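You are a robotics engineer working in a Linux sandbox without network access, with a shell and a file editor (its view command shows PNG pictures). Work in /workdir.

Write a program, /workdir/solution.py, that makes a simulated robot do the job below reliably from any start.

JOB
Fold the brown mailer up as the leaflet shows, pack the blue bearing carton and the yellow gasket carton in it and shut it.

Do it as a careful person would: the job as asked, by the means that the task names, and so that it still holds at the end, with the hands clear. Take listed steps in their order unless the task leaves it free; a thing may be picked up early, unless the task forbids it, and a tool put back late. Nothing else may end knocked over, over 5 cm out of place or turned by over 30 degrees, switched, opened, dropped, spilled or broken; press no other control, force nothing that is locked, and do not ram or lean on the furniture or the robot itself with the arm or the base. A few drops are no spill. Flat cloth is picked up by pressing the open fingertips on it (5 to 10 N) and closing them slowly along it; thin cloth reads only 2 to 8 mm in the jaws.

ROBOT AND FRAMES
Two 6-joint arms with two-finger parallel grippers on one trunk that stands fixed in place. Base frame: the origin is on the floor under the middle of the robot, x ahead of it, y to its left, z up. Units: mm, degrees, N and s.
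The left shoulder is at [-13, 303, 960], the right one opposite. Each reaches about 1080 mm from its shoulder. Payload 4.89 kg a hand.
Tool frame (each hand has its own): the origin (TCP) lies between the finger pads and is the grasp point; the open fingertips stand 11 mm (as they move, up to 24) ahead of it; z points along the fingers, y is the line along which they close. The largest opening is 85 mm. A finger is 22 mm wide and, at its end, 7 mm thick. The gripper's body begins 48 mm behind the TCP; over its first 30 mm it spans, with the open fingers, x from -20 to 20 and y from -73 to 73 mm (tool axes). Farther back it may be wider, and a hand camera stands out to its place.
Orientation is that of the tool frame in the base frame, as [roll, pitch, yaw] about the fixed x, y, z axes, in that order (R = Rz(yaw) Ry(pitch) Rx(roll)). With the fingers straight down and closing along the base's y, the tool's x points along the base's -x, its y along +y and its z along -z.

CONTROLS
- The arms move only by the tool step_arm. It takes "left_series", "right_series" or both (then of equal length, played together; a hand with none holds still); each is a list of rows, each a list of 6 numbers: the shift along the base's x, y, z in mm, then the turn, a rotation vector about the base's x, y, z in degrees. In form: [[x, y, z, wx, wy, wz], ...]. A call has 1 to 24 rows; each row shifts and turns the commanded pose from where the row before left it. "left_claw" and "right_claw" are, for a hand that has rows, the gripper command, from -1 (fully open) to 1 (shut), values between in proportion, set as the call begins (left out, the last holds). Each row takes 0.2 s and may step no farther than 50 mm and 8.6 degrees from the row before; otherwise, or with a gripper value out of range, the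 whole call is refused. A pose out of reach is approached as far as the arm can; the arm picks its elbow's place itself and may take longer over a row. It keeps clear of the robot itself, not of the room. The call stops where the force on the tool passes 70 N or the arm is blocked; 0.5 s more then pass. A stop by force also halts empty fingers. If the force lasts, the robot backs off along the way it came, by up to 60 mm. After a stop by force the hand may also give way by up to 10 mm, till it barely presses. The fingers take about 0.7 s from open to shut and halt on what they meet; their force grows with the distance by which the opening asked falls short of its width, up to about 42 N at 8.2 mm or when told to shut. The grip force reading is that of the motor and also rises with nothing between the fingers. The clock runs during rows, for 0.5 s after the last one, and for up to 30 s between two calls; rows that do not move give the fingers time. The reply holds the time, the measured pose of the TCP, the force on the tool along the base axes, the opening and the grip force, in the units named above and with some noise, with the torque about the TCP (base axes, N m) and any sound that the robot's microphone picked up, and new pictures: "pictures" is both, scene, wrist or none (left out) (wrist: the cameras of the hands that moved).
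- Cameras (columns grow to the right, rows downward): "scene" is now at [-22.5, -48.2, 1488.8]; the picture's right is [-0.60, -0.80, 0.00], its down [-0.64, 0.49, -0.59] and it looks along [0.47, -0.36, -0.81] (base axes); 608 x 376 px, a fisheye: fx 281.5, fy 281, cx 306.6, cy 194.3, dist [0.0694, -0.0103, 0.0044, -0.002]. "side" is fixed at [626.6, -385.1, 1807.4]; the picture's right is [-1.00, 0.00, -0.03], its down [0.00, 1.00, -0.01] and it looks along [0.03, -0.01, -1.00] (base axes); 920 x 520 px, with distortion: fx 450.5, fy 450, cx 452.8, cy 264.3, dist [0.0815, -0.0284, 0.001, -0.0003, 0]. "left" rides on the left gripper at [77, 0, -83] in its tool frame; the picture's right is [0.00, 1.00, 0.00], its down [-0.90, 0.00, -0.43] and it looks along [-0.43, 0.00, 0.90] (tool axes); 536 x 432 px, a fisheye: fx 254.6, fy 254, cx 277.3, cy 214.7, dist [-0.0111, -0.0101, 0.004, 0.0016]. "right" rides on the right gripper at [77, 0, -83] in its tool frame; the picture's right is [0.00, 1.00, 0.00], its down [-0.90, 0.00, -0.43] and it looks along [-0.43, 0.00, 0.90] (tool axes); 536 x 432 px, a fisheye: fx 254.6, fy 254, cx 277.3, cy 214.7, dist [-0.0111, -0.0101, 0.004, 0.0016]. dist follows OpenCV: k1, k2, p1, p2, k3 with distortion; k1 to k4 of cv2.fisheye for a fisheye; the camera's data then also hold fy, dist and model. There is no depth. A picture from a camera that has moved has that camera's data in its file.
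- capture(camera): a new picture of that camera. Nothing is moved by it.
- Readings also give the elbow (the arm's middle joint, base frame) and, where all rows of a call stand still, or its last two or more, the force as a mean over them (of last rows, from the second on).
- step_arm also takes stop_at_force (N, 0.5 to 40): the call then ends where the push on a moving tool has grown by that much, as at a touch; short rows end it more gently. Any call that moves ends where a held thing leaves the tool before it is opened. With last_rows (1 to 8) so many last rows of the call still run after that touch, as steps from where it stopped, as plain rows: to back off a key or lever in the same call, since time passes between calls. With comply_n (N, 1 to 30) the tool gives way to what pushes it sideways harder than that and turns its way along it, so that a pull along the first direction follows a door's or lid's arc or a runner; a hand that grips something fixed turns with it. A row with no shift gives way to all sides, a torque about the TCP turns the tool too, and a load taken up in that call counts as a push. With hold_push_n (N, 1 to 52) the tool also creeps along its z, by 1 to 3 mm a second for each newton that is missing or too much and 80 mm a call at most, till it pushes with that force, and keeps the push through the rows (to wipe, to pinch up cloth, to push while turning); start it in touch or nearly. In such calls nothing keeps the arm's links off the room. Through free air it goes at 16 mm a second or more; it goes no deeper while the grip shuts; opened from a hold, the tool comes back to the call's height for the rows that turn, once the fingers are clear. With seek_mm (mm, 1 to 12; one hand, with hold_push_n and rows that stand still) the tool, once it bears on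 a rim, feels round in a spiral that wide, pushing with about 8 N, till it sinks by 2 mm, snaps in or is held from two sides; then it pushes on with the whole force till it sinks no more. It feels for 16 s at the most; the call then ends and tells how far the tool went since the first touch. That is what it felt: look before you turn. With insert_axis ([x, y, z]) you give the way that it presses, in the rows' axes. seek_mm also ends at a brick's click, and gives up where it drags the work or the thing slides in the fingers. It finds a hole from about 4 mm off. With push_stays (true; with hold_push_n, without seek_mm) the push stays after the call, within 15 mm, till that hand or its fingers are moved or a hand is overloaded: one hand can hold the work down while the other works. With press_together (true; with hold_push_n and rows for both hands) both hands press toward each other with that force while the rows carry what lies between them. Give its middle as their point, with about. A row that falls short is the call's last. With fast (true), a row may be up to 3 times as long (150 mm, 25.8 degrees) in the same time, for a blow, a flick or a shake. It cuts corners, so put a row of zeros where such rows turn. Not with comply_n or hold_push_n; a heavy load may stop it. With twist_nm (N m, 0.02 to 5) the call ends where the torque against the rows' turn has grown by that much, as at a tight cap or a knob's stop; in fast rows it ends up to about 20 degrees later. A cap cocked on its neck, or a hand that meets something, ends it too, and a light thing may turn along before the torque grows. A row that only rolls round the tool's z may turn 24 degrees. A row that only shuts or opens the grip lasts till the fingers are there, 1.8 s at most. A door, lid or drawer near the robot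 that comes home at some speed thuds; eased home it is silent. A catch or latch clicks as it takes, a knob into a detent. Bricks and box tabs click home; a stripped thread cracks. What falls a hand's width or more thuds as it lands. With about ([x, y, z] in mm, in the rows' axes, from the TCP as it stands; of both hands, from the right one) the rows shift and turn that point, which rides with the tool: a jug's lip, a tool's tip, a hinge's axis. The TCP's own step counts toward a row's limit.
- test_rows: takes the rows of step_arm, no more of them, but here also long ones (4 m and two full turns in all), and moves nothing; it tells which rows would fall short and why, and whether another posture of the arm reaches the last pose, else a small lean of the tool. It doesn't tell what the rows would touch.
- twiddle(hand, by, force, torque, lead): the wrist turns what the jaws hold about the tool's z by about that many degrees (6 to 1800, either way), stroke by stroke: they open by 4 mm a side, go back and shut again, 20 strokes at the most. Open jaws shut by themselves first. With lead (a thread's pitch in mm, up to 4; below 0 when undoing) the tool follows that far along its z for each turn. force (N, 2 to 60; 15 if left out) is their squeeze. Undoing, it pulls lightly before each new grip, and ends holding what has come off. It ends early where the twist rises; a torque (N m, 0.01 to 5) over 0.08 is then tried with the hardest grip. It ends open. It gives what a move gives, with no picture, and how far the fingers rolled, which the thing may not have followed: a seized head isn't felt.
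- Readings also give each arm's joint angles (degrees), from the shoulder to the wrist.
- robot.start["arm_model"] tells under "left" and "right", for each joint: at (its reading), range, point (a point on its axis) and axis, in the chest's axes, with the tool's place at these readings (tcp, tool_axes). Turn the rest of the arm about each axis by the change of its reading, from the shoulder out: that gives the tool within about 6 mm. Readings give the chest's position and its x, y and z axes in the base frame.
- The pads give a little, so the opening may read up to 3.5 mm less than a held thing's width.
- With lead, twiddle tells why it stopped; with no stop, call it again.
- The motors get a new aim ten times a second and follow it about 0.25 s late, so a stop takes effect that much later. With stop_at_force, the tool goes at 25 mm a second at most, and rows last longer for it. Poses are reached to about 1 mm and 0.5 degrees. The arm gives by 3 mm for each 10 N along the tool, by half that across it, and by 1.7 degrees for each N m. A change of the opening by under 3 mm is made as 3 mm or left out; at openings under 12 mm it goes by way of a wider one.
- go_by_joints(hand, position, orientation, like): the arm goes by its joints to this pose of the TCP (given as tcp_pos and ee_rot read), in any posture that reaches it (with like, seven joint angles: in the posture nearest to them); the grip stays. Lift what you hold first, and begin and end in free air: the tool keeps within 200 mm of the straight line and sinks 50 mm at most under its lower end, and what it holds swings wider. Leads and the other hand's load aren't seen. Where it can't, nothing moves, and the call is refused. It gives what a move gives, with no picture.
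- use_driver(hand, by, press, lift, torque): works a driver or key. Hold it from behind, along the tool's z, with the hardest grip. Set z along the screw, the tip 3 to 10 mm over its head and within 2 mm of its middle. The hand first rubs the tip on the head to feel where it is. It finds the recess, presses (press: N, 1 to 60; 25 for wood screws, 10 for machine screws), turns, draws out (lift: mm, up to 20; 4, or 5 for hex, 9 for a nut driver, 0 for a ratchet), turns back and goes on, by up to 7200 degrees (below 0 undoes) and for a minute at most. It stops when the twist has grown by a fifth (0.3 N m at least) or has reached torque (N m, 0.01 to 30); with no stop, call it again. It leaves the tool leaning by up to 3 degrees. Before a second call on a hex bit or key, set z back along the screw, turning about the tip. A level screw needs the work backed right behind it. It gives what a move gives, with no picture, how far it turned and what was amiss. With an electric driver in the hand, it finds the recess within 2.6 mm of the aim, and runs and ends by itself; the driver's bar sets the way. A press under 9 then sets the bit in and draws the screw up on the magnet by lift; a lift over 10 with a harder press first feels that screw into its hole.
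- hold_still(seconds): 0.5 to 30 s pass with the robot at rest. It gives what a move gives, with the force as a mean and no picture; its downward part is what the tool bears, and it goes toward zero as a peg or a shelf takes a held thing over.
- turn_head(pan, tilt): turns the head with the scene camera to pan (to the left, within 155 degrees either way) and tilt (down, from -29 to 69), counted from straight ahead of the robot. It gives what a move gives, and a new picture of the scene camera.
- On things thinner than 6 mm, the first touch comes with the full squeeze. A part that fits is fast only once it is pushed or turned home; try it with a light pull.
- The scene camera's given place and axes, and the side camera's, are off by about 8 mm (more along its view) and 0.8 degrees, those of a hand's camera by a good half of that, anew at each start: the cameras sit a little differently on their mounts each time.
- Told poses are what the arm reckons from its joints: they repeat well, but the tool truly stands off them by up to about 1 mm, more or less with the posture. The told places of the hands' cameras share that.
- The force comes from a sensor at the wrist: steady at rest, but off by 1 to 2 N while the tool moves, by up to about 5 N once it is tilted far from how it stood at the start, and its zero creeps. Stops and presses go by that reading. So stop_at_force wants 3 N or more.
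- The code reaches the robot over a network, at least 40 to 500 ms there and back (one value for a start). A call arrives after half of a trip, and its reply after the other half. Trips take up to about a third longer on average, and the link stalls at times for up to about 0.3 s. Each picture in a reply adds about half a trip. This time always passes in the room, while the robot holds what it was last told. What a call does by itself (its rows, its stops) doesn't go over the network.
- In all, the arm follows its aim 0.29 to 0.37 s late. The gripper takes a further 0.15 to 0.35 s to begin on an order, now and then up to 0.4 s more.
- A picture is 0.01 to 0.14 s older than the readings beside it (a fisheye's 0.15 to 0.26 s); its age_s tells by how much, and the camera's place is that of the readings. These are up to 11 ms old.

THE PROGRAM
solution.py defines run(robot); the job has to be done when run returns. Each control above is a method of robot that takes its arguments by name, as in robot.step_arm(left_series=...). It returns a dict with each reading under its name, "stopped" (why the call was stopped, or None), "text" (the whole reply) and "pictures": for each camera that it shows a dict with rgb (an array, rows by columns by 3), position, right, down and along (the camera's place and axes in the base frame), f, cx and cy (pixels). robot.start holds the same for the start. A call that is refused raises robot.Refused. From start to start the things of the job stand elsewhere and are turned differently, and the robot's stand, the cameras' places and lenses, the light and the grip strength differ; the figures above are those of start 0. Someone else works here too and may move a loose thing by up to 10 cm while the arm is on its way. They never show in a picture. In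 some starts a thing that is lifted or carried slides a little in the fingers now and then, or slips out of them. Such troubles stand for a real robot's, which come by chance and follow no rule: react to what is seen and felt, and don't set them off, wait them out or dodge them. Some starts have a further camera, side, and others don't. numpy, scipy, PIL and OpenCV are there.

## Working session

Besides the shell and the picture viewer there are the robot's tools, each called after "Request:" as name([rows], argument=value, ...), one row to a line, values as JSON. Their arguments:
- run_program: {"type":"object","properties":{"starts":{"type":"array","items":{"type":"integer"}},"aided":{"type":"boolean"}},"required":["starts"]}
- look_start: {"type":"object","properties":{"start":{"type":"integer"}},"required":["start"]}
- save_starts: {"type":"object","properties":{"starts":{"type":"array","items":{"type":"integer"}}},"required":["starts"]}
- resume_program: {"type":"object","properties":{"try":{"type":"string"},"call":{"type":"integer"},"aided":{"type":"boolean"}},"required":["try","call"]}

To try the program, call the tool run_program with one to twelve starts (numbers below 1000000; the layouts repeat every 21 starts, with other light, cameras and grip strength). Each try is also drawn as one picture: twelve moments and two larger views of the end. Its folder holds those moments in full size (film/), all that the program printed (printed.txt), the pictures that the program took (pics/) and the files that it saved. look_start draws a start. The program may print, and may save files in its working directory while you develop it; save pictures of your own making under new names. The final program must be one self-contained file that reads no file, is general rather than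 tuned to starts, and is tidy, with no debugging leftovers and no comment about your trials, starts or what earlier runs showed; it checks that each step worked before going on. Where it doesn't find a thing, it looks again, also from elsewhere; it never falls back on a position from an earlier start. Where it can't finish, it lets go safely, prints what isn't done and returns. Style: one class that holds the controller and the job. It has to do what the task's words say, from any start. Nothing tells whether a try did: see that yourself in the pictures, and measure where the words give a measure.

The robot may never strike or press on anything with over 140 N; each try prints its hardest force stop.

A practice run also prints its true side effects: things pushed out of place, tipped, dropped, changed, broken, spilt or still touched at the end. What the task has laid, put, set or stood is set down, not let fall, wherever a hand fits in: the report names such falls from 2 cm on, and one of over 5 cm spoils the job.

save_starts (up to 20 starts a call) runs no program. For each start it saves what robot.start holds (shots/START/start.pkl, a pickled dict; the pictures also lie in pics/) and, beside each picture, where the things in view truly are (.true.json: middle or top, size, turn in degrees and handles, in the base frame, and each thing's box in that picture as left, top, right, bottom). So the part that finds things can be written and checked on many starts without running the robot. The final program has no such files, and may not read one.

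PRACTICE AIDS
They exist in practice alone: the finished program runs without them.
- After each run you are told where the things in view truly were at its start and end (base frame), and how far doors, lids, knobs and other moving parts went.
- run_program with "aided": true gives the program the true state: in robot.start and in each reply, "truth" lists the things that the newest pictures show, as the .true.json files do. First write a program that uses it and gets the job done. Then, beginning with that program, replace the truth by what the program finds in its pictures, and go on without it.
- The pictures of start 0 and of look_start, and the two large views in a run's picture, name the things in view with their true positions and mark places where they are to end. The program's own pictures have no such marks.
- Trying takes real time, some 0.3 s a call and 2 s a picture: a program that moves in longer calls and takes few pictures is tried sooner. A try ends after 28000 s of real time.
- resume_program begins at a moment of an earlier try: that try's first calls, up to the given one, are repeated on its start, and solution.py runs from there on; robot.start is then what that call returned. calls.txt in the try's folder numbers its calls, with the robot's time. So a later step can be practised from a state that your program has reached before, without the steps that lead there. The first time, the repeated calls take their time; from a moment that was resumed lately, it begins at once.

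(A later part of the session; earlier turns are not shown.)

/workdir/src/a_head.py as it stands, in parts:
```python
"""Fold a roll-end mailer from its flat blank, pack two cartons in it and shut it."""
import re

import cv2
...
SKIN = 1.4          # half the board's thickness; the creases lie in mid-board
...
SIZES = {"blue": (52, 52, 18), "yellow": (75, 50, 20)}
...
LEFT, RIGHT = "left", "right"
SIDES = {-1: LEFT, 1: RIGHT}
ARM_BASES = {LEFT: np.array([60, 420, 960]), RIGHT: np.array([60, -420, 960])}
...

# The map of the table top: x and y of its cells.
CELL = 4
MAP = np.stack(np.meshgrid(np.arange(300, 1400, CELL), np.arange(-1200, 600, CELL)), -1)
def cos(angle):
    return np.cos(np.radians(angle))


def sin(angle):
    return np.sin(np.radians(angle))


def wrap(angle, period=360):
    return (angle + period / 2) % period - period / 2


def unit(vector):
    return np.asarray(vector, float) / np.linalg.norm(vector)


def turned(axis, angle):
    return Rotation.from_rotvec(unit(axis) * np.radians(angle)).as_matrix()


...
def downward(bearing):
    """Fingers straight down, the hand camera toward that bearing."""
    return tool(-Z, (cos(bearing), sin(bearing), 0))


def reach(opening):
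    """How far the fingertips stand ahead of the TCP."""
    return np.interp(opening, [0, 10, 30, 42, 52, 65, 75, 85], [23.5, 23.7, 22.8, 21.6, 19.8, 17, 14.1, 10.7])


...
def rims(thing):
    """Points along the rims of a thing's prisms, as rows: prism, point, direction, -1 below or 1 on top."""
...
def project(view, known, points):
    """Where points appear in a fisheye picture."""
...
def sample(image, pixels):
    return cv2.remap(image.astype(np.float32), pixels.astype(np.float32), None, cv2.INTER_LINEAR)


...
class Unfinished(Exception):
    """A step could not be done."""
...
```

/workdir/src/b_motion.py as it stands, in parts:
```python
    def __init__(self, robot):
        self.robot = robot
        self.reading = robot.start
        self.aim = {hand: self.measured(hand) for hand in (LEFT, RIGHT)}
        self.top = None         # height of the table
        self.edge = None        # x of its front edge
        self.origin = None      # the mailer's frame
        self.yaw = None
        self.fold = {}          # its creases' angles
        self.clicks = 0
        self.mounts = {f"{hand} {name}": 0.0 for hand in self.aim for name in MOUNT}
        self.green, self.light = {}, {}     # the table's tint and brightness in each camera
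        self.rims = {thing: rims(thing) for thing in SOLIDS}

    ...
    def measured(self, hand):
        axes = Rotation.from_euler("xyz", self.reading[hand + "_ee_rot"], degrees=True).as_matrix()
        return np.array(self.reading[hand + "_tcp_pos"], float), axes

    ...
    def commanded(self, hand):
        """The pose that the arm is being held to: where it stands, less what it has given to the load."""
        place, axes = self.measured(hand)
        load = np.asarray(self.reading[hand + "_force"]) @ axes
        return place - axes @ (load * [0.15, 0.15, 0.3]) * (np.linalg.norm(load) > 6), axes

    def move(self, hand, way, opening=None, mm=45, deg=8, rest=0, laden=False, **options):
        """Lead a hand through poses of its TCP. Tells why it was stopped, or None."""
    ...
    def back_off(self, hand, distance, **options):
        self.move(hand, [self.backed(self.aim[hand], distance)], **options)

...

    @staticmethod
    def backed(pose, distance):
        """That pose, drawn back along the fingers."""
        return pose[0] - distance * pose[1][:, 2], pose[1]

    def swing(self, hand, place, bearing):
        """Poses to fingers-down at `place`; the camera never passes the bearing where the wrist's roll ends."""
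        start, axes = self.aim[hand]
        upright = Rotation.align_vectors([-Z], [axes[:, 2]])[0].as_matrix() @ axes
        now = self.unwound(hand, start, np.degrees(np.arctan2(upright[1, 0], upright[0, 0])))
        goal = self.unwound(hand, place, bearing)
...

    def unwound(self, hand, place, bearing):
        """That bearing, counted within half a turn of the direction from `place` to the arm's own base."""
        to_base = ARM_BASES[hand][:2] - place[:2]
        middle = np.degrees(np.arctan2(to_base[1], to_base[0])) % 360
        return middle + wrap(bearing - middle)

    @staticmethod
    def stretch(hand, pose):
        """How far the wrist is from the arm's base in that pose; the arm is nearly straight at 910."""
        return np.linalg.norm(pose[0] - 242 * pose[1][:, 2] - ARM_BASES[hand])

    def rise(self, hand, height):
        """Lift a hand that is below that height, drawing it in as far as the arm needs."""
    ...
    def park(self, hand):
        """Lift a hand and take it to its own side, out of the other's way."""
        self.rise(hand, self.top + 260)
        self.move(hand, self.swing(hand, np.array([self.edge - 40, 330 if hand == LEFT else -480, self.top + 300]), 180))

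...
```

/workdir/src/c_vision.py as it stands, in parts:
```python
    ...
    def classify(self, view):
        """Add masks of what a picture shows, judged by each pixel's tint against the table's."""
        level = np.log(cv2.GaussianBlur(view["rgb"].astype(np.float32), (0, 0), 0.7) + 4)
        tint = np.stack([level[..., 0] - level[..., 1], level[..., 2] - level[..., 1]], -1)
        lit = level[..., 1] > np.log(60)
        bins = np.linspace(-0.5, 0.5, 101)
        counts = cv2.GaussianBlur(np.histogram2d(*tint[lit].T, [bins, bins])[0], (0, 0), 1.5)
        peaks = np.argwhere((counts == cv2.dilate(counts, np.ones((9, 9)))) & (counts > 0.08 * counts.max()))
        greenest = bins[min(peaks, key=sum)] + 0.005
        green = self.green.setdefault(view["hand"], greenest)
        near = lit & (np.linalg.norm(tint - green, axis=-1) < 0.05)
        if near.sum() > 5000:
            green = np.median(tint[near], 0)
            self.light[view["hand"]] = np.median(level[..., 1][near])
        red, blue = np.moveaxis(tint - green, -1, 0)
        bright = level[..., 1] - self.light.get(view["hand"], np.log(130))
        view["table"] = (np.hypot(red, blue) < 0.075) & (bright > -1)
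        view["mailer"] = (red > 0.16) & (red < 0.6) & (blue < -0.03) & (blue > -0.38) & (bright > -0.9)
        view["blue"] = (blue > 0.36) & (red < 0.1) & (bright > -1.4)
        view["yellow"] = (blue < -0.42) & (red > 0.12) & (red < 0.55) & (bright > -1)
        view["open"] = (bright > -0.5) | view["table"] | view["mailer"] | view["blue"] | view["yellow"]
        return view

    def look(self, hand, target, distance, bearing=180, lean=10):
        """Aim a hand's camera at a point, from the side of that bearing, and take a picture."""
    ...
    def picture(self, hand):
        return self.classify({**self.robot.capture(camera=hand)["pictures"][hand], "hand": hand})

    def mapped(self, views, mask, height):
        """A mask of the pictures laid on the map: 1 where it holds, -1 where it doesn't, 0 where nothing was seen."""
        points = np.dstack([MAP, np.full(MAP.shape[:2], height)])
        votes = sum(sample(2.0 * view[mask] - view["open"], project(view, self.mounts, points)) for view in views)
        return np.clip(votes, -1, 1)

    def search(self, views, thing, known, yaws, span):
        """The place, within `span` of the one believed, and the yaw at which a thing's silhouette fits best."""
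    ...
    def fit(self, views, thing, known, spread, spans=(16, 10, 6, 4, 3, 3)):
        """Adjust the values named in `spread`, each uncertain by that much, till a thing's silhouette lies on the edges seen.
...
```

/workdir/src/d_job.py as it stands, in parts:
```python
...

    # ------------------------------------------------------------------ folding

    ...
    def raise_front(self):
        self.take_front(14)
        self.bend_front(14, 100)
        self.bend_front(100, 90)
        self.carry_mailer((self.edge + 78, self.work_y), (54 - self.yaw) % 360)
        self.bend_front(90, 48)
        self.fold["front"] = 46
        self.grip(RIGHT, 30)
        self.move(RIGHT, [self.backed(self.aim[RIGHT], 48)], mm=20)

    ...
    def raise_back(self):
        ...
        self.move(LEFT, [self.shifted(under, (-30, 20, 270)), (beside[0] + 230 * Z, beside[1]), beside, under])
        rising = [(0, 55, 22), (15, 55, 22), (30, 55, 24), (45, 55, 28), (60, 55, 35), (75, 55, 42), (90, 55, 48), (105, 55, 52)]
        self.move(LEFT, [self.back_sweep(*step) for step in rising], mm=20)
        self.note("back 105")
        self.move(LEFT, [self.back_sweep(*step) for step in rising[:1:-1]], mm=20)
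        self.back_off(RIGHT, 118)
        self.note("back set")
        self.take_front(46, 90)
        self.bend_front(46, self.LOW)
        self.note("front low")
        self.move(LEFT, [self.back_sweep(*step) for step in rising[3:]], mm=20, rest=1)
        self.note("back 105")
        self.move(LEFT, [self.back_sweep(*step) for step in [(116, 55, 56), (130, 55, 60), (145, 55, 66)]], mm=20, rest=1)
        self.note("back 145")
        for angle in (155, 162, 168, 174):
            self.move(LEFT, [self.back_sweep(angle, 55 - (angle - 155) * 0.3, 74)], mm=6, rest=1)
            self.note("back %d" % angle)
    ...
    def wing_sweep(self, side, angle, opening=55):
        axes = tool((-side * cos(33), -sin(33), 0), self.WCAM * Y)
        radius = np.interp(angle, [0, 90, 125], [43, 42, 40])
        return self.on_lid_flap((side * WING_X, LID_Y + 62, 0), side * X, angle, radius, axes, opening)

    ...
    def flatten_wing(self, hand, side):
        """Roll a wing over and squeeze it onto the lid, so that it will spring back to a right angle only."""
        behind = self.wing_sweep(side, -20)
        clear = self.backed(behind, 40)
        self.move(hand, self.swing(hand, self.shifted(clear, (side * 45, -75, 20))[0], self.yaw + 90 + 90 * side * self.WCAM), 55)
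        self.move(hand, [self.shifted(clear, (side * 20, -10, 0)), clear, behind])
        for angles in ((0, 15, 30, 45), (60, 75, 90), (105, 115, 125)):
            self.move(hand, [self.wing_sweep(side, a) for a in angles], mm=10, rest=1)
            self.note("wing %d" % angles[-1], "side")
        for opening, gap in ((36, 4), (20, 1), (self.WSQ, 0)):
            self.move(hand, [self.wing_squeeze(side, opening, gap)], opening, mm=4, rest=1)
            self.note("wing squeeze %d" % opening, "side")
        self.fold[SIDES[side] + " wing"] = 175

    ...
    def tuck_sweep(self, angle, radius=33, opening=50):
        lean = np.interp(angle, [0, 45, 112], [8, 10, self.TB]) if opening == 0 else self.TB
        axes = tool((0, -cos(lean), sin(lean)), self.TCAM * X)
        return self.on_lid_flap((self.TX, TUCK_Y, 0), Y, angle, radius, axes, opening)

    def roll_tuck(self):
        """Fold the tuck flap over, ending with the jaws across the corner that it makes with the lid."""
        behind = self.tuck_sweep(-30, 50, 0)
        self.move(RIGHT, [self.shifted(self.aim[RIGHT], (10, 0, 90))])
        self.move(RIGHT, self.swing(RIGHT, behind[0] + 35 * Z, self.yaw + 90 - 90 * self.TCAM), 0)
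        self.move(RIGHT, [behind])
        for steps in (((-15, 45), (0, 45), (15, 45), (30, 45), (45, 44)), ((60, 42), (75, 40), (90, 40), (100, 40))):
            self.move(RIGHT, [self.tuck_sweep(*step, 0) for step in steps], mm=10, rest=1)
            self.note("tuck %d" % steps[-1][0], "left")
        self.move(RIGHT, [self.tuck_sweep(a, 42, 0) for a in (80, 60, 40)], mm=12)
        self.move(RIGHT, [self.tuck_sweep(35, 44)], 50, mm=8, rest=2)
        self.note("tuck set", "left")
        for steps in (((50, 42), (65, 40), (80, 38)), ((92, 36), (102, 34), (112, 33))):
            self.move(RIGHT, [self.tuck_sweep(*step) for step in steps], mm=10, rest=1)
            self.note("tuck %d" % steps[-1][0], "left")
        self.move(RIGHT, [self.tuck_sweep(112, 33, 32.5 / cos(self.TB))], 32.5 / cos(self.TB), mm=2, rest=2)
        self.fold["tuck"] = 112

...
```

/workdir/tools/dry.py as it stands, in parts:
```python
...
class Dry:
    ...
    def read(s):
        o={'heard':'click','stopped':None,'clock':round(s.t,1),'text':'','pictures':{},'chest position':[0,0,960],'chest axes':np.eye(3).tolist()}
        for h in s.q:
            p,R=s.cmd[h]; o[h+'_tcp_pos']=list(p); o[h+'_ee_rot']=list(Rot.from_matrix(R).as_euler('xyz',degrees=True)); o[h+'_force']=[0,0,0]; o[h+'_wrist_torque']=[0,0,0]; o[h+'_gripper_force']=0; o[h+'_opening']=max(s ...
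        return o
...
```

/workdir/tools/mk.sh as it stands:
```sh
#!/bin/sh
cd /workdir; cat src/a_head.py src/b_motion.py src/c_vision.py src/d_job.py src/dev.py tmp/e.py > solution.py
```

View /workdir/tmp/m.png

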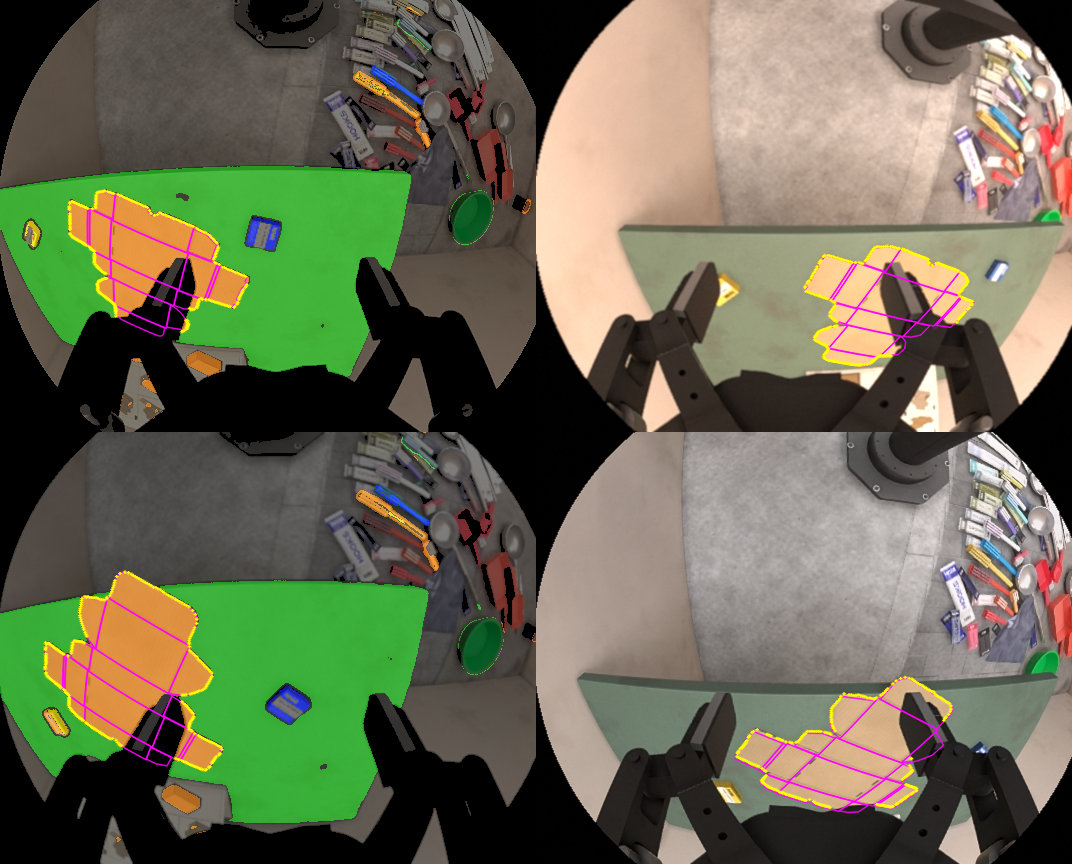

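```bash
cd /workdir; cp -r src tmp/src_old; grep -h "held" runs/040*/printed.txt; grep -hE "^(front|back set|front low|repinch|turned|right side|squeezed|pressed|leaned)" runs/03[2789]*/printed.txt runs/040*/printed.txt | cut -c1-220 | head -20; grep -hE "^(wing squeeze|left wing|right wing|tuck|freed|lowered|free|75|62|end)" runs/04[1456]*/printed.txt | cut -c1-200 | head -40
```

```text
held 52.1 18.3 weight 1.3
held 49.5 5.7 weight 1.6
held t528 700 -97 741 y-91 T0 bw=90 fw=90 lfe=90 liw=85 low=90 lwt=94 l=-7 rfe=90 riw=93 row=90 rwt=87 |L -1 -0 0 0.0 |R 0 2 -1 2.6
back set t150 711 -122 741 y55 T0 bw=47 fw=46 |L -2 1 -3 0.0 |R 1 0 -0 85.1
front low t162 710 -123 741 y55 T0 bw=46 fw=34 |L -2 1 -3 0.0 |R 1 -0 1 2.6
turned t193 716 -122 742 y150 T0 bw=86 fw=90 lbe=-35 l=-6 |L 0 -0 -0 0.0 |R 0 -0 2 3.3
squeezed t263 715 -122 742 y150 T0 bw=82 fw=90 lbe=-30 rbe=90 rfe=90 riw=111 rlw=8 row=90 rwt=69 |L -1 -0 -0 9.2 |R 1 -1 2 3.3
leaned t270 713 -121 742 y141 T0 bw=84 fw=89 l=-6 rbe=90 rfe=90 riw=106 row=90 rwt=74 |L 2 -2 -2 14.9 |R -1 0 2 3.3
turned t335 749 -132 741 y-50 T0 bw=90 fw=90 l=-7 rbe=90 rfe=90 riw=93 row=90 rwt=87 tf=-5 |L -0 0 -1 45.5 |R -0 1 2 3.3
squeezed t394 750 -132 742 y-50 T0 fw=90 lbe=90 lfe=90 liw=109 low=90 lwt=70 rbe=90 rfe=90 riw=93 row=90 rwt=87 |L -1 1 14 11.9 |R -1 1 3 3.3
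leaned t403 749 -132 742 y-49 T0 bw=90 fw=90 lbe=90 lfe=90 liw=109 low=90 lwt=70 rbe=90 rfe=90 riw=93 rwt=87 |L -0 -0 -0 11.6 |R 0 1 0 3.3
pressed t406 749 -132 742 y-50 T0 bw=90 fw=90 lbe=91 lfe=90 liw=109 low=90 lwt=69 rbe=90 rfe=90 riw=93 rwt=87 |L -7 -1 18 11.2 |R 3 1 -1 3.3
squeezed t411 748 -131 743 y-49 T1 lbe=90 lfe=90 liw=98 low=90 lwt=82 |L 1 1 2 9.9 |R -1 1 2 3.3
leaned t418 748 -131 742 y-49 T0 lbe=90 lfe=90 liw=96 low=90 lwt=84 |L 0 -2 -1 10.6 |R -1 1 1 3.3
pressed t422 748 -132 742 y-49 T0 lbe=90 lfe=90 liw=94 low=90 lwt=86 |L -5 -3 17 10.6 |R 2 -0 -1 2.6
turned t440 705 -89 742 y-90 T0 l=-7 |L -1 0 -0 44.9 |R -0 1 -1 3.3
wing squeeze 36 t547 701 -98 742 y-92 T0 llw=138 l=-7 tf=-5 |L -2 -1 -2 36.3 |R 2 2 -0 3.3
wing squeeze 20 t549 701 -98 742 y-91 T0 llw=155 l=-6 tf=-5 |L -1 -1 -1 20.1 |R 0 1 -0 2.6
wing squeeze 4 t551 701 -98 742 y-91 T0 llw=172 l=-7 tf=-5 |L -1 -1 -1 7.9 |R 1 1 -0 2.6
wing squeeze 36 t578 702 -100 742 y-90 T0 llw=172 l=5 rlw=139 tf=-5 |L -1 -1 -0 7.9 |R 2 2 -2 37.3
wing squeeze 20 t580 701 -98 741 y-91 T0 llw=172 l=5 rlw=155 tf=-5 |L -1 -3 -1 7.9 |R 1 4 -2 20.5
wing squeeze 4 t582 702 -98 741 y-91 T0 llw=172 l=6 rlw=172 tf=-5 |L -1 1 -2 7.9 |R -1 0 -1 8.2
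right wing t588 709 -103 742 y-84 T0 llw=172 l=7 rlw=76 tf=-5 |L -1 -0 -2 7.9 |R -0 2 -3 55.1
tuck 45 t599 701 -107 747 y-92 T3 llw=172 l=8 rlw=76 tf=31 |L 2 -4 2 7.9 |R 1 3 5 52.5
tuck 90 t602 703 -99 741 y-91 T0 llw=172 l=7 rlw=76 tf=49 |L -0 -0 -3 7.9 |R -0 0 7 56.1
tuck 112 t604 704 -100 741 y-89 T0 llw=172 l=6 rlw=76 tf=59 |L -1 1 -3 7.9 |R -0 -2 10 57.8
tuck t608 702 -99 741 y-91 T0 llw=172 l=8 rlw=76 tf=57 |L -2 -7 -3 7.9 |R 0 7 6 41.9
freed t615 699 -100 741 y-92 T0 llw=103 l=18 rlw=75 tf=31 |L -0 -1 -2 54.8 |R 1 3 5 39.3
free t642 625 -89 742 y-91 T0 llw=103 l=3 rlw=76 tf=115 |L -0 -1 -2 54.8 |R 0 2 2 47.5
75 t648 626 -89 750 y-91 T9 llw=103 l=24 rlw=77 tf=115 |L -0 -1 -2 54.8 |R 1 -3 13 64.7
62 t652 626 -89 750 y-91 T8 llw=103 l=25 rlw=77 tf=115 |L -1 -1 -1 54.8 |R 2 -3 11 65.3
end t660 365 -63 66 y-102 T97  |L -0 -1 -2 54.8 |R -0 2 0 0.0
right wing t587 702 -99 741 y-90 T0 llw=172 l=5 rlw=97 tf=-5 |L -1 -1 -1 7.9 |R -0 3 -2 71.9
tuck 45 t600 702 -98 741 y-91 T0 llw=172 l=7 rlw=97 tf=36 |L -0 -4 -2 7.9 |R 1 3 6 0.0
tuck 100 t603 702 -98 741 y-91 T0 llw=172 l=7 rlw=97 tf=98 |L -0 -2 -2 7.9 |R 1 2 6 0.0
tuck set t608 702 -99 742 y-90 T0 llw=172 l=6 rlw=97 tf=52 |L -1 -1 -1 7.9 |R -1 0 2 50.2
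tuck 80 t610 702 -99 741 y-90 T0 llw=172 l=6 rlw=97 tf=78 |L -1 -2 -1 7.9 |R -1 2 3 50.2
tuck 112 t612 703 -99 741 y-89 T0 llw=172 l=6 rlw=97 tf=106 |L -1 2 -1 7.9 |R -0 -2 5 50.8
tuck t615 701 -99 741 y-90 T0 llw=172 l=5 rlw=97 tf=110 |L 0 -3 -2 7.9 |R -1 3 2 36.3
freed t619 701 -99 741 y-90 T0 llw=104 l=6 rlw=97 tf=109 |L -0 -1 -2 71.9 |R 0 1 3 36.0
free t646 703 -99 741 y-91 T0 llw=103 l=65 rlw=97 tf=105 |L -0 -1 -2 71.9 |R -0 0 0 0.0
75 t650 703 -99 741 y-91 T0 llw=104 l=79 rlw=97 tf=99 |L -0 -1 -2 71.9 |R 1 -3 16 0.0
62 t653 703 -99 741 y-91 T0 llw=107 l=81 rlw=97 tf=97 |L -1 -1 -2 71.9 |R 4 -8 41 0.0
end t660 703 -99 741 y-91 T0 llw=109 l=81 rlw=97 tf=97 |L -1 -0 -2 71.9 |R -1 1 0 0.0
end t677 703 -99 741 y-91 T0 llw=109 rlw=97 |L -1 0 -0 71.9 |R -1 1 -0 0.0
end t677 703 -99 741 y-91 T0 llw=109 rlw=97 |L -1 0 -0 71.9 |R -1 1 -0 0.0
```

```bash
cd /workdir; python3 - <<'E'
import re
v=open('src/c_vision.py').read()
v=v.replace('''(red > 0.16) & (red < 0.6) & (blue < -0.03) & (blue > -0.38) & (bright > -0.9)''','''(red - blue > 0.24) & (red > 0.1) & (red < 0.6) & (blue < -0.03) & (blue > -0.38) & (bright > -0.9)''')
v+='''
    def believed(self):
        return {"x": self.origin[0], "y": self.origin[1], "z": self.top, "yaw": self.yaw, **self.fold}

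    def adopt(self, known, loose=()):
        self.origin = np.array([known["x"], known["y"], self.top])
        self.yaw += wrap(known["yaw"] - self.yaw)
        self.fold.update({crease: known[crease] for crease in loose})

    def recognise(self, view, loose=()):
        """Update the mailer's place and the angles of the `loose` creases from a picture. Tells whether that worked."""
        spread = {"x": 8, "y": 8, "yaw": 3, **dict.fromkeys(loose, 8)}
        known, share = self.fit([view], "mailer", self.believed(), spread)
        if share < 0.8:
            start = self.search([view], "mailer", self.believed(), self.yaw + np.arange(-180, 180, 6), 200)[1]
            known, share = max((known, share), self.fit([view], "mailer", start, spread), key=lambda result: result[1])
        if share >= self.ENOUGH:
            self.adopt(known, loose)
        return share >= self.ENOUGH

    def locate(self, hand, bearing=180, loose=(), distance=330, lean=12, ahead=30):
        """Look at the mailer, at a point that far toward its lid, from up to three places."""
        target = self.origin + turned(Z, self.yaw) @ (0, ahead, 0)
        for farther, aside in ((0, 0), (50, 20), (100, -20)):
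            view = self.look(hand, target, distance + farther, bearing + aside, lean)
            if self.recognise(view, loose):
                return view
        raise Unfinished("the mailer is not seen in the shape that it should have")

    def survey(self):
        """Find the table and the flat blank from high above."""
        self.rise(LEFT, 1100)
        self.rise(RIGHT, 1100)
        for x, y, distance in ((800, -260, 470), (900, -150, 520), (850, -380, 520)):
            views = [self.look(SIDES[side], np.array([x, y - side * 260, 750]), distance, lean=20) for side in SIDES]
            starts = [self.search(views, "mailer", {"x": x, "y": y, "z": z, "yaw": 0}, range(-180, 180, 8), 550) for z in range(630, 880, 40)]
            score, known = max(starts, key=lambda result: result[0])
            if score > 0.45:
                break
        else:
            raise Unfinished("the mailer's blank is not seen")
        known = self.fit(views, "mailer", known, {"x": 20, "y": 20, "yaw": 10, "z": 30})[0]
        self.top, self.yaw = known["z"], 0
        self.adopt(known)
        green = (self.mapped(views, "table", self.top) > 0) | (self.mapped(views, "mailer", self.top) > 0)
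        labels = cv2.connectedComponents(cv2.morphologyEx(green.astype(np.uint8), cv2.MORPH_OPEN, np.ones((5, 5))))[1]
        cells = MAP[(labels == np.bincount(labels[labels > 0]).argmax()) & (self.mapped(views, "table", self.top) > 0)]
        self.edge = np.percentile(cells[:, 0], 0.5)
        self.ends = np.percentile(cells[cells[:, 0] < self.edge + 300, 1], [0.3, 99.7])
        for view in views:
            self.notice_cartons(view)

    def measure_edge(self, views):
        """Find the table's front edge near the mailer, in pictures from cameras that don't see the table's front face."""
        found = []
        across, along = self.edge + np.arange(-40, 40, 0.5), self.origin[1] + np.arange(-400, 400, 5)
        points = np.dstack([*np.meshgrid(across, along), np.full((len(along), len(across)), self.top)])
        for view in views:
            pixels = project(view, self.mounts, points)
            table, clear = sample(view["table"], pixels) > 0.5, sample(view["open"] & ~view["mailer"], pixels) > 0.5
            good = clear.all(1) & table[:, -10:].all(1) & ~table[:, :10].any(1)
            if view["position"][0] > self.edge - 25:
                found += list(across[(~table[good]).sum(1)])
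        if len(found) >= 15:
            self.edge = np.median(found)

    def calibrate(self):
        """Find how both hand cameras sit on their mounts, from views of the flat blank from several sides."""
        for _ in range(3):
            views = []
            for hand, bearings in ((LEFT, (75, 145, 215)), (RIGHT, (255, 190, 115))):
                views += [self.look(hand, self.middle(), 330, bearing, 18) for bearing in bearings]
                if hand == LEFT:
                    self.park(LEFT)
            spread = {"x": 10, "y": 10, "yaw": 2, "z": 0.3, **dict(zip(self.mounts, ([5] * 3 + [0.5] * 3) * 2))}
            known, share = self.fit(views, "mailer", {**self.believed(), **dict.fromkeys(self.mounts, 0)}, spread, (20, 14, 10, 6, 4, 3, 3))
            if share > 0.85:
                self.mounts = {name: known[name] for name in self.mounts}
                self.adopt(known)
                return self.measure_edge(views)
            self.locate(RIGHT, distance=420)
        raise Unfinished("the hand cameras' pictures of the blank don't agree")

    def spot(self, view, thing):
        """Roughly where a picture shows a carton on the table, or None."""
        on_table = (MAP[..., 0] > self.edge) & (MAP[..., 0] < self.edge + 600) & (MAP[..., 1] > self.ends[0]) & (MAP[..., 1] < self.ends[1])
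        seen = (self.mapped([view], thing, self.top + SIZES[thing][2] / 2) > 0) & on_table
        blobs = cv2.morphologyEx(seen.astype(np.uint8), cv2.MORPH_CLOSE, np.ones((9, 9)))
        _, _, stats, middles = cv2.connectedComponentsWithStats(blobs)
        areas = stats[:, cv2.CC_STAT_AREA] * CELL ** 2
        areas[(areas > 12000) | (np.arange(len(areas)) == 0)] = 0
        return MAP[0, 0] + CELL * middles[areas.argmax()] if areas.max() > 1000 else None

    def notice_cartons(self, view):
        for thing in SIZES:
            place = self.spot(view, thing)
            if place is not None:
                self.cartons[thing] = place

    def fit_carton(self, view, thing, place, height, spread=None):
        """The exact pose of a carton that a picture shows near `place`, its bottom at that height; or None."""
        known = {"x": place[0], "y": place[1], "z": height, "yaw": 0, **self.mounts}
        ring = [(place[0] + 75 * cos(angle), place[1] + 75 * sin(angle), height + 10) for angle in range(0, 360, 20)]
        near = cv2.fillPoly(np.zeros(view[thing].shape, np.uint8), [project(view, known, np.array(ring)).astype(np.int32)], 1)
        coloured = cv2.findNonZero(cv2.morphologyEx(near * view[thing], cv2.MORPH_OPEN, np.ones((2, 2))))
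        if coloured is None:
            return None
        whole = {**view, thing: cv2.fillConvexPoly(near * 0, cv2.convexHull(coloured), 1) > 0}
        known = self.search([whole], thing, known, range(0, 180, 6), 50)[1]
        known, share = self.fit([whole], thing, known, spread or {"x": 5, "y": 5, "yaw": 8}, (8, 6, 4, 3, 3))
        return known if share > 0.55 else None

    def find_carton(self, hand, thing):
        """The exact pose of a carton on the table: looks where it was last seen, then over the table."""
        side = 1 if hand == LEFT else -1
        sweep = [(self.edge + x, y) for x, y in ((150, 300 * side - 280), (300, 380 * side - 280), (150, 120 * side - 280))]
        for place, distance in [(self.cartons.get(thing), 300)] * (thing in self.cartons) + [(place, 430) for place in sweep]:
            for _ in range(2):
                view = self.look(hand, np.array([*place, self.top]), distance, self.homeward(hand, place))
                aimed, place = place, self.spot(view, thing)
                if place is None:
                    break
                known = self.fit_carton(view, thing, place, self.top) if distance <= 300 and np.linalg.norm(place - aimed) < 70 else None
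                if known:
                    self.cartons[thing] = np.array([known["x"], known["y"]])
                    return known
                distance = 280
        raise Unfinished(f"the {thing} carton is not seen")
'''
open('src/c_vision.py','w').write(v)

b=open('src/b_motion.py').read()
b=b.replace('''        self.origin = None      # the mailer's frame
''','''        self.ends = None        # y of its right and left ends
        self.cartons = {}       # where each was last seen
        self.held = None        # the hand that holds one
        self.pinch = None       # how the right hand holds the front wall: from which side, how far out, at what lean
        self.origin = None      # the mailer's frame
''')
b=b.replace('''    def unwound(self, hand, place, bearing):
        """That bearing, counted within half a turn of the direction from `place` to the arm's own base."""
        to_base = ARM_BASES[hand][:2] - place[:2]
        middle = np.degrees(np.arctan2(to_base[1], to_base[0])) % 360
        return middle + wrap(bearing - middle)
''','''    @staticmethod
    def homeward(hand, place):
        """The bearing from `place` to the arm's own base."""
        x, y = ARM_BASES[hand][:2] - place[:2]
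        return np.degrees(np.arctan2(y, x)) % 360

    def unwound(self, hand, place, bearing):
        """That bearing, counted within half a turn of the homeward one."""
        return self.homeward(hand, place) + wrap(bearing - self.homeward(hand, place))
''')
open('src/b_motion.py','w').write(b)

d=open('src/d_job.py').read()
d=re.sub(r'\n *self\.note\(.*\)','',d)
i=d.index('    # ------------------------------------------------------------------ folding')
d='''    # ------------------------------------------------------ laying the things out

    def touch_table(self):
        """Feel the table's height with the left fingertips."""
        x, y = self.free_spot(LEFT, (self.edge + 150, 200), list(self.cartons.values()))
        self.move(LEFT, self.swing(LEFT, np.array([x, y, self.top + 120]), 180), 0)
        self.move(LEFT, [(np.array([x, y, self.top + 55]), downward(180))])
        for _ in range(3):
            self.move(LEFT, [], rest=12, hold_push_n=8)
            self.aim[LEFT] = self.commanded(LEFT)
            if self.reading["left_force"][2] > 5:
                self.top = self.origin[2] = self.measured(LEFT)[0][2] - reach(0)
                return self.back_off(LEFT, 60)
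        raise Unfinished("the table is not felt where it was seen")

    def middle(self):
        """The middle of the flat blank."""
        return self.origin + turned(Z, self.yaw) @ (0, 52, 0)

    def work_place(self):
        """Where the mailer is folded: at the table's edge, so that a finger fits under what overhangs."""
        return np.array([self.edge + 70, WORK_Y, self.top])

    def free_spot(self, hand, near, others=()):
        """The place nearest to `near`, on that hand's side of the table, that the mailer will never sweep."""
        cells = MAP.reshape(-1, 2)
        x, y = cells.T
        good = (x > self.edge + 130) & (x < self.edge + 330) & (y > self.ends[0] + 60) & (y < self.ends[1] - 45)
        good &= ((y > WORK_Y) == (hand == LEFT)) & (np.linalg.norm(cells - ARM_BASES[hand][:2], axis=1) < 880)
        for place, room in [((self.edge + 85, WORK_Y), 345), ((self.edge + 120, WORK_Y - 60), 330), (self.middle()[:2], 300),
                            *[(other, 90) for other in others]]:
            good &= np.linalg.norm(cells - place, axis=1) > room
        if not good.any():
            raise Unfinished("there is no free place on the table")
        return cells[good][np.linalg.norm(cells[good] - near, axis=1).argmin()]

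    def in_the_way(self, place):
        """Whether the blank would hit a carton at that place on its way to the table's edge or while it is worked on."""
        rows = self.rims["mailer"][::4]
        outline = rows[:, 1:4] @ turned(Z, self.yaw).T + self.origin
        shift = np.array([self.edge + 120, WORK_Y - 50, self.top]) - self.middle()
        swept = outline + np.linspace(0.1, 1, 10)[:, None, None] * shift
        return (np.linalg.norm(swept[..., :2] - place, axis=-1).min() < 60 or np.linalg.norm(place - (self.edge + 85, WORK_Y)) < 330
                or np.linalg.norm(place - (self.edge + 120, WORK_Y - 50)) < 305)

    def drag(self, goal, turn):
        """Press on the blank with open fingertips and take its middle toward `goal`, turning it, as far as one press can."""
        start, ways = self.middle(), []
        goal = goal + 7 * unit(goal - start + 1e-6 * X)     # the fingers give by that much before the blank follows
        for x, facing in itertools.product((126, -126) if abs(turn) > 3 else (126, -126, 0), (1, -1)):
            way, bearing = [], self.unwound(RIGHT, start, self.yaw + 90 - 90 * facing)
            for k in np.linspace(0, 1, 21):
                place = start + k * (goal - start) + turned(Z, self.yaw + k * turn) @ (x, -52, 2 * SKIN + reach(85))
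                axes = downward(bearing + k * turn)
                while way and self.stretch(RIGHT, (place, axes)) > 900:
                    place = place - X
                roll = abs(bearing + k * turn - self.homeward(RIGHT, place))
                if self.stretch(RIGHT, (place, axes)) > 903 or place[0] < self.edge + 52 or roll > 150:
                    break
                way.append((place, axes))
            ways.append((len(way) - 3 * (x == 0) - roll / 1000, way, x, bearing))
        _, way, x, bearing = max(ways, key=lambda option: option[0])
        if len(way) < 2:
            raise Unfinished("the blank lies where no press can move it")
        self.move(RIGHT, self.swing(RIGHT, way[0][0] + 60 * Z, bearing), 85)
        self.move(RIGHT, [self.backed(way[0], 6)])
        self.move(RIGHT, [], rest=5, hold_push_n=20)
        self.move(RIGHT, [self.backed(pose, 6) for pose in way[1:]][::-2][::-1], mm=12, deg=4.6, rest=1, hold_push_n=20)
        self.aim[RIGHT] = self.commanded(RIGHT)
        self.back_off(RIGHT, 70)
        self.yaw += turn * (len(way) - 1) / 20
        self.origin = way[-1][0] - turned(Z, self.yaw) @ (x, 0, 2 * SKIN + reach(85))

    def lay_out(self):
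        """Clear the cartons out of the way and slide the blank to the work place, its front wall over the table's edge."""
        calibrated = False
        for _ in range(14):
            turn, miss = wrap(-90 - self.yaw), self.origin - self.work_place()
            hindering = [thing for thing in SIZES if thing not in self.cartons or self.in_the_way(self.cartons[thing])]
            turning_place = np.array([self.edge + 120, WORK_Y - 50, self.top])
            if hindering:
                self.set_aside(hindering[0])
            elif abs(turn) > 20 and np.linalg.norm(self.middle() - turning_place) > 45:
                self.park(LEFT)
                self.drag(turning_place, 0)
            elif abs(turn) > 5 or abs(miss[0]) > 10 or abs(miss[1]) > 35:
                self.park(LEFT)
                self.drag(self.work_place() + (52, 0, 0), turn)
            elif calibrated:
                return
            else:
                self.park(RIGHT)
                self.calibrate()
                calibrated = True
                continue
            if not hindering:
                self.notice_cartons(self.locate(RIGHT, distance=400, lean=15, ahead=52))
        raise Unfinished("the blank could not be brought to the table's edge")

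'''+d[i:]
d=d.replace('self.work_y','WORK_Y').replace('self.LOW','34').replace('self.WCAM * Y','Y').replace(' * self.WCAM','').replace('self.TCAM * X','X').replace('self.yaw + 90 - 90 * self.TCAM','self.yaw').replace('self.TX','10').replace('self.TB','TUCK_LEAN').replace('self.WSQ','4')
open('src/d_job.py','w').write(d)
a=open('src/a_head.py').read()
a=a.replace('import re\n','import itertools\nimport re\n')
a=a.replace('''# The map of the table top''','''WORK_Y = -120                       # both arms reach the mailer well at this y
TUCK_LEAN = 26                      # the angle between the lid and the fingers that hold its corner with the tuck flap

# The map of the table top''')
open('src/a_head.py','w').write(a)
E
grep -n "def \|^    #" src/d_job.py
```

```text
1:    # ------------------------------------------------------ laying the things out
3:    def touch_table(self):
16:    def middle(self):
20:    def work_place(self):
24:    def free_spot(self, hand, near, others=()):
37:    def in_the_way(self, place):
46:    def drag(self, goal, turn):
74:    def lay_out(self):
100:    # ------------------------------------------------------------------ folding
102:    def carry_mailer(self, place, turn):
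115:    def front_pinch(self, angle):
121:    def bend_front(self, start, end):
125:    def take_front(self, angle, height=170):
133:    def raise_front(self):
143:    def press_down(self, hand, pose, opening, force):
149:    def back_sweep(self, angle, radius, pitch):
154:    def raise_back(self):
179:    def ear_sweep(self, side, end, angle, gap=0):
189:    def fold_ear(self, side, end, start):
196:    def straddle(self, side, corner, pitch, opening):
201:    def side_sweep(self, side, angle, radius, pitch):
208:    def roll_side(self, side):
220:    def seat_tabs(self, side):
222:        def leaning(lean, y, height):
234:    def lock_side(self, side):
246:    def fold_side(self, side):
254:    def let_go(self, hand, opening=30, distance=55):
258:    # ------------------------------------------------------------------ packing
260:    def pick(self, hand, place, bearing, width, lean=0):
273:    def stow(self, hand, x, width):
284:    def nudge(self, hand, side, start, end):
286:        def behind(x, height):
294:    # ------------------------------------------------------------------ shutting
296:    def wing_sweep(self, side, angle, opening=55):
301:    def wing_squeeze(self, side, opening, gap):
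305:    def flatten_wing(self, hand, side):
317:    def tilt_lid(self, end):
323:    def free_wing(self, hand, side):
328:    def tuck_sweep(self, angle, radius=33, opening=50):
333:    def roll_tuck(self):
348:    def lower_lid(self, end):
354:    def press_lid(self):
```

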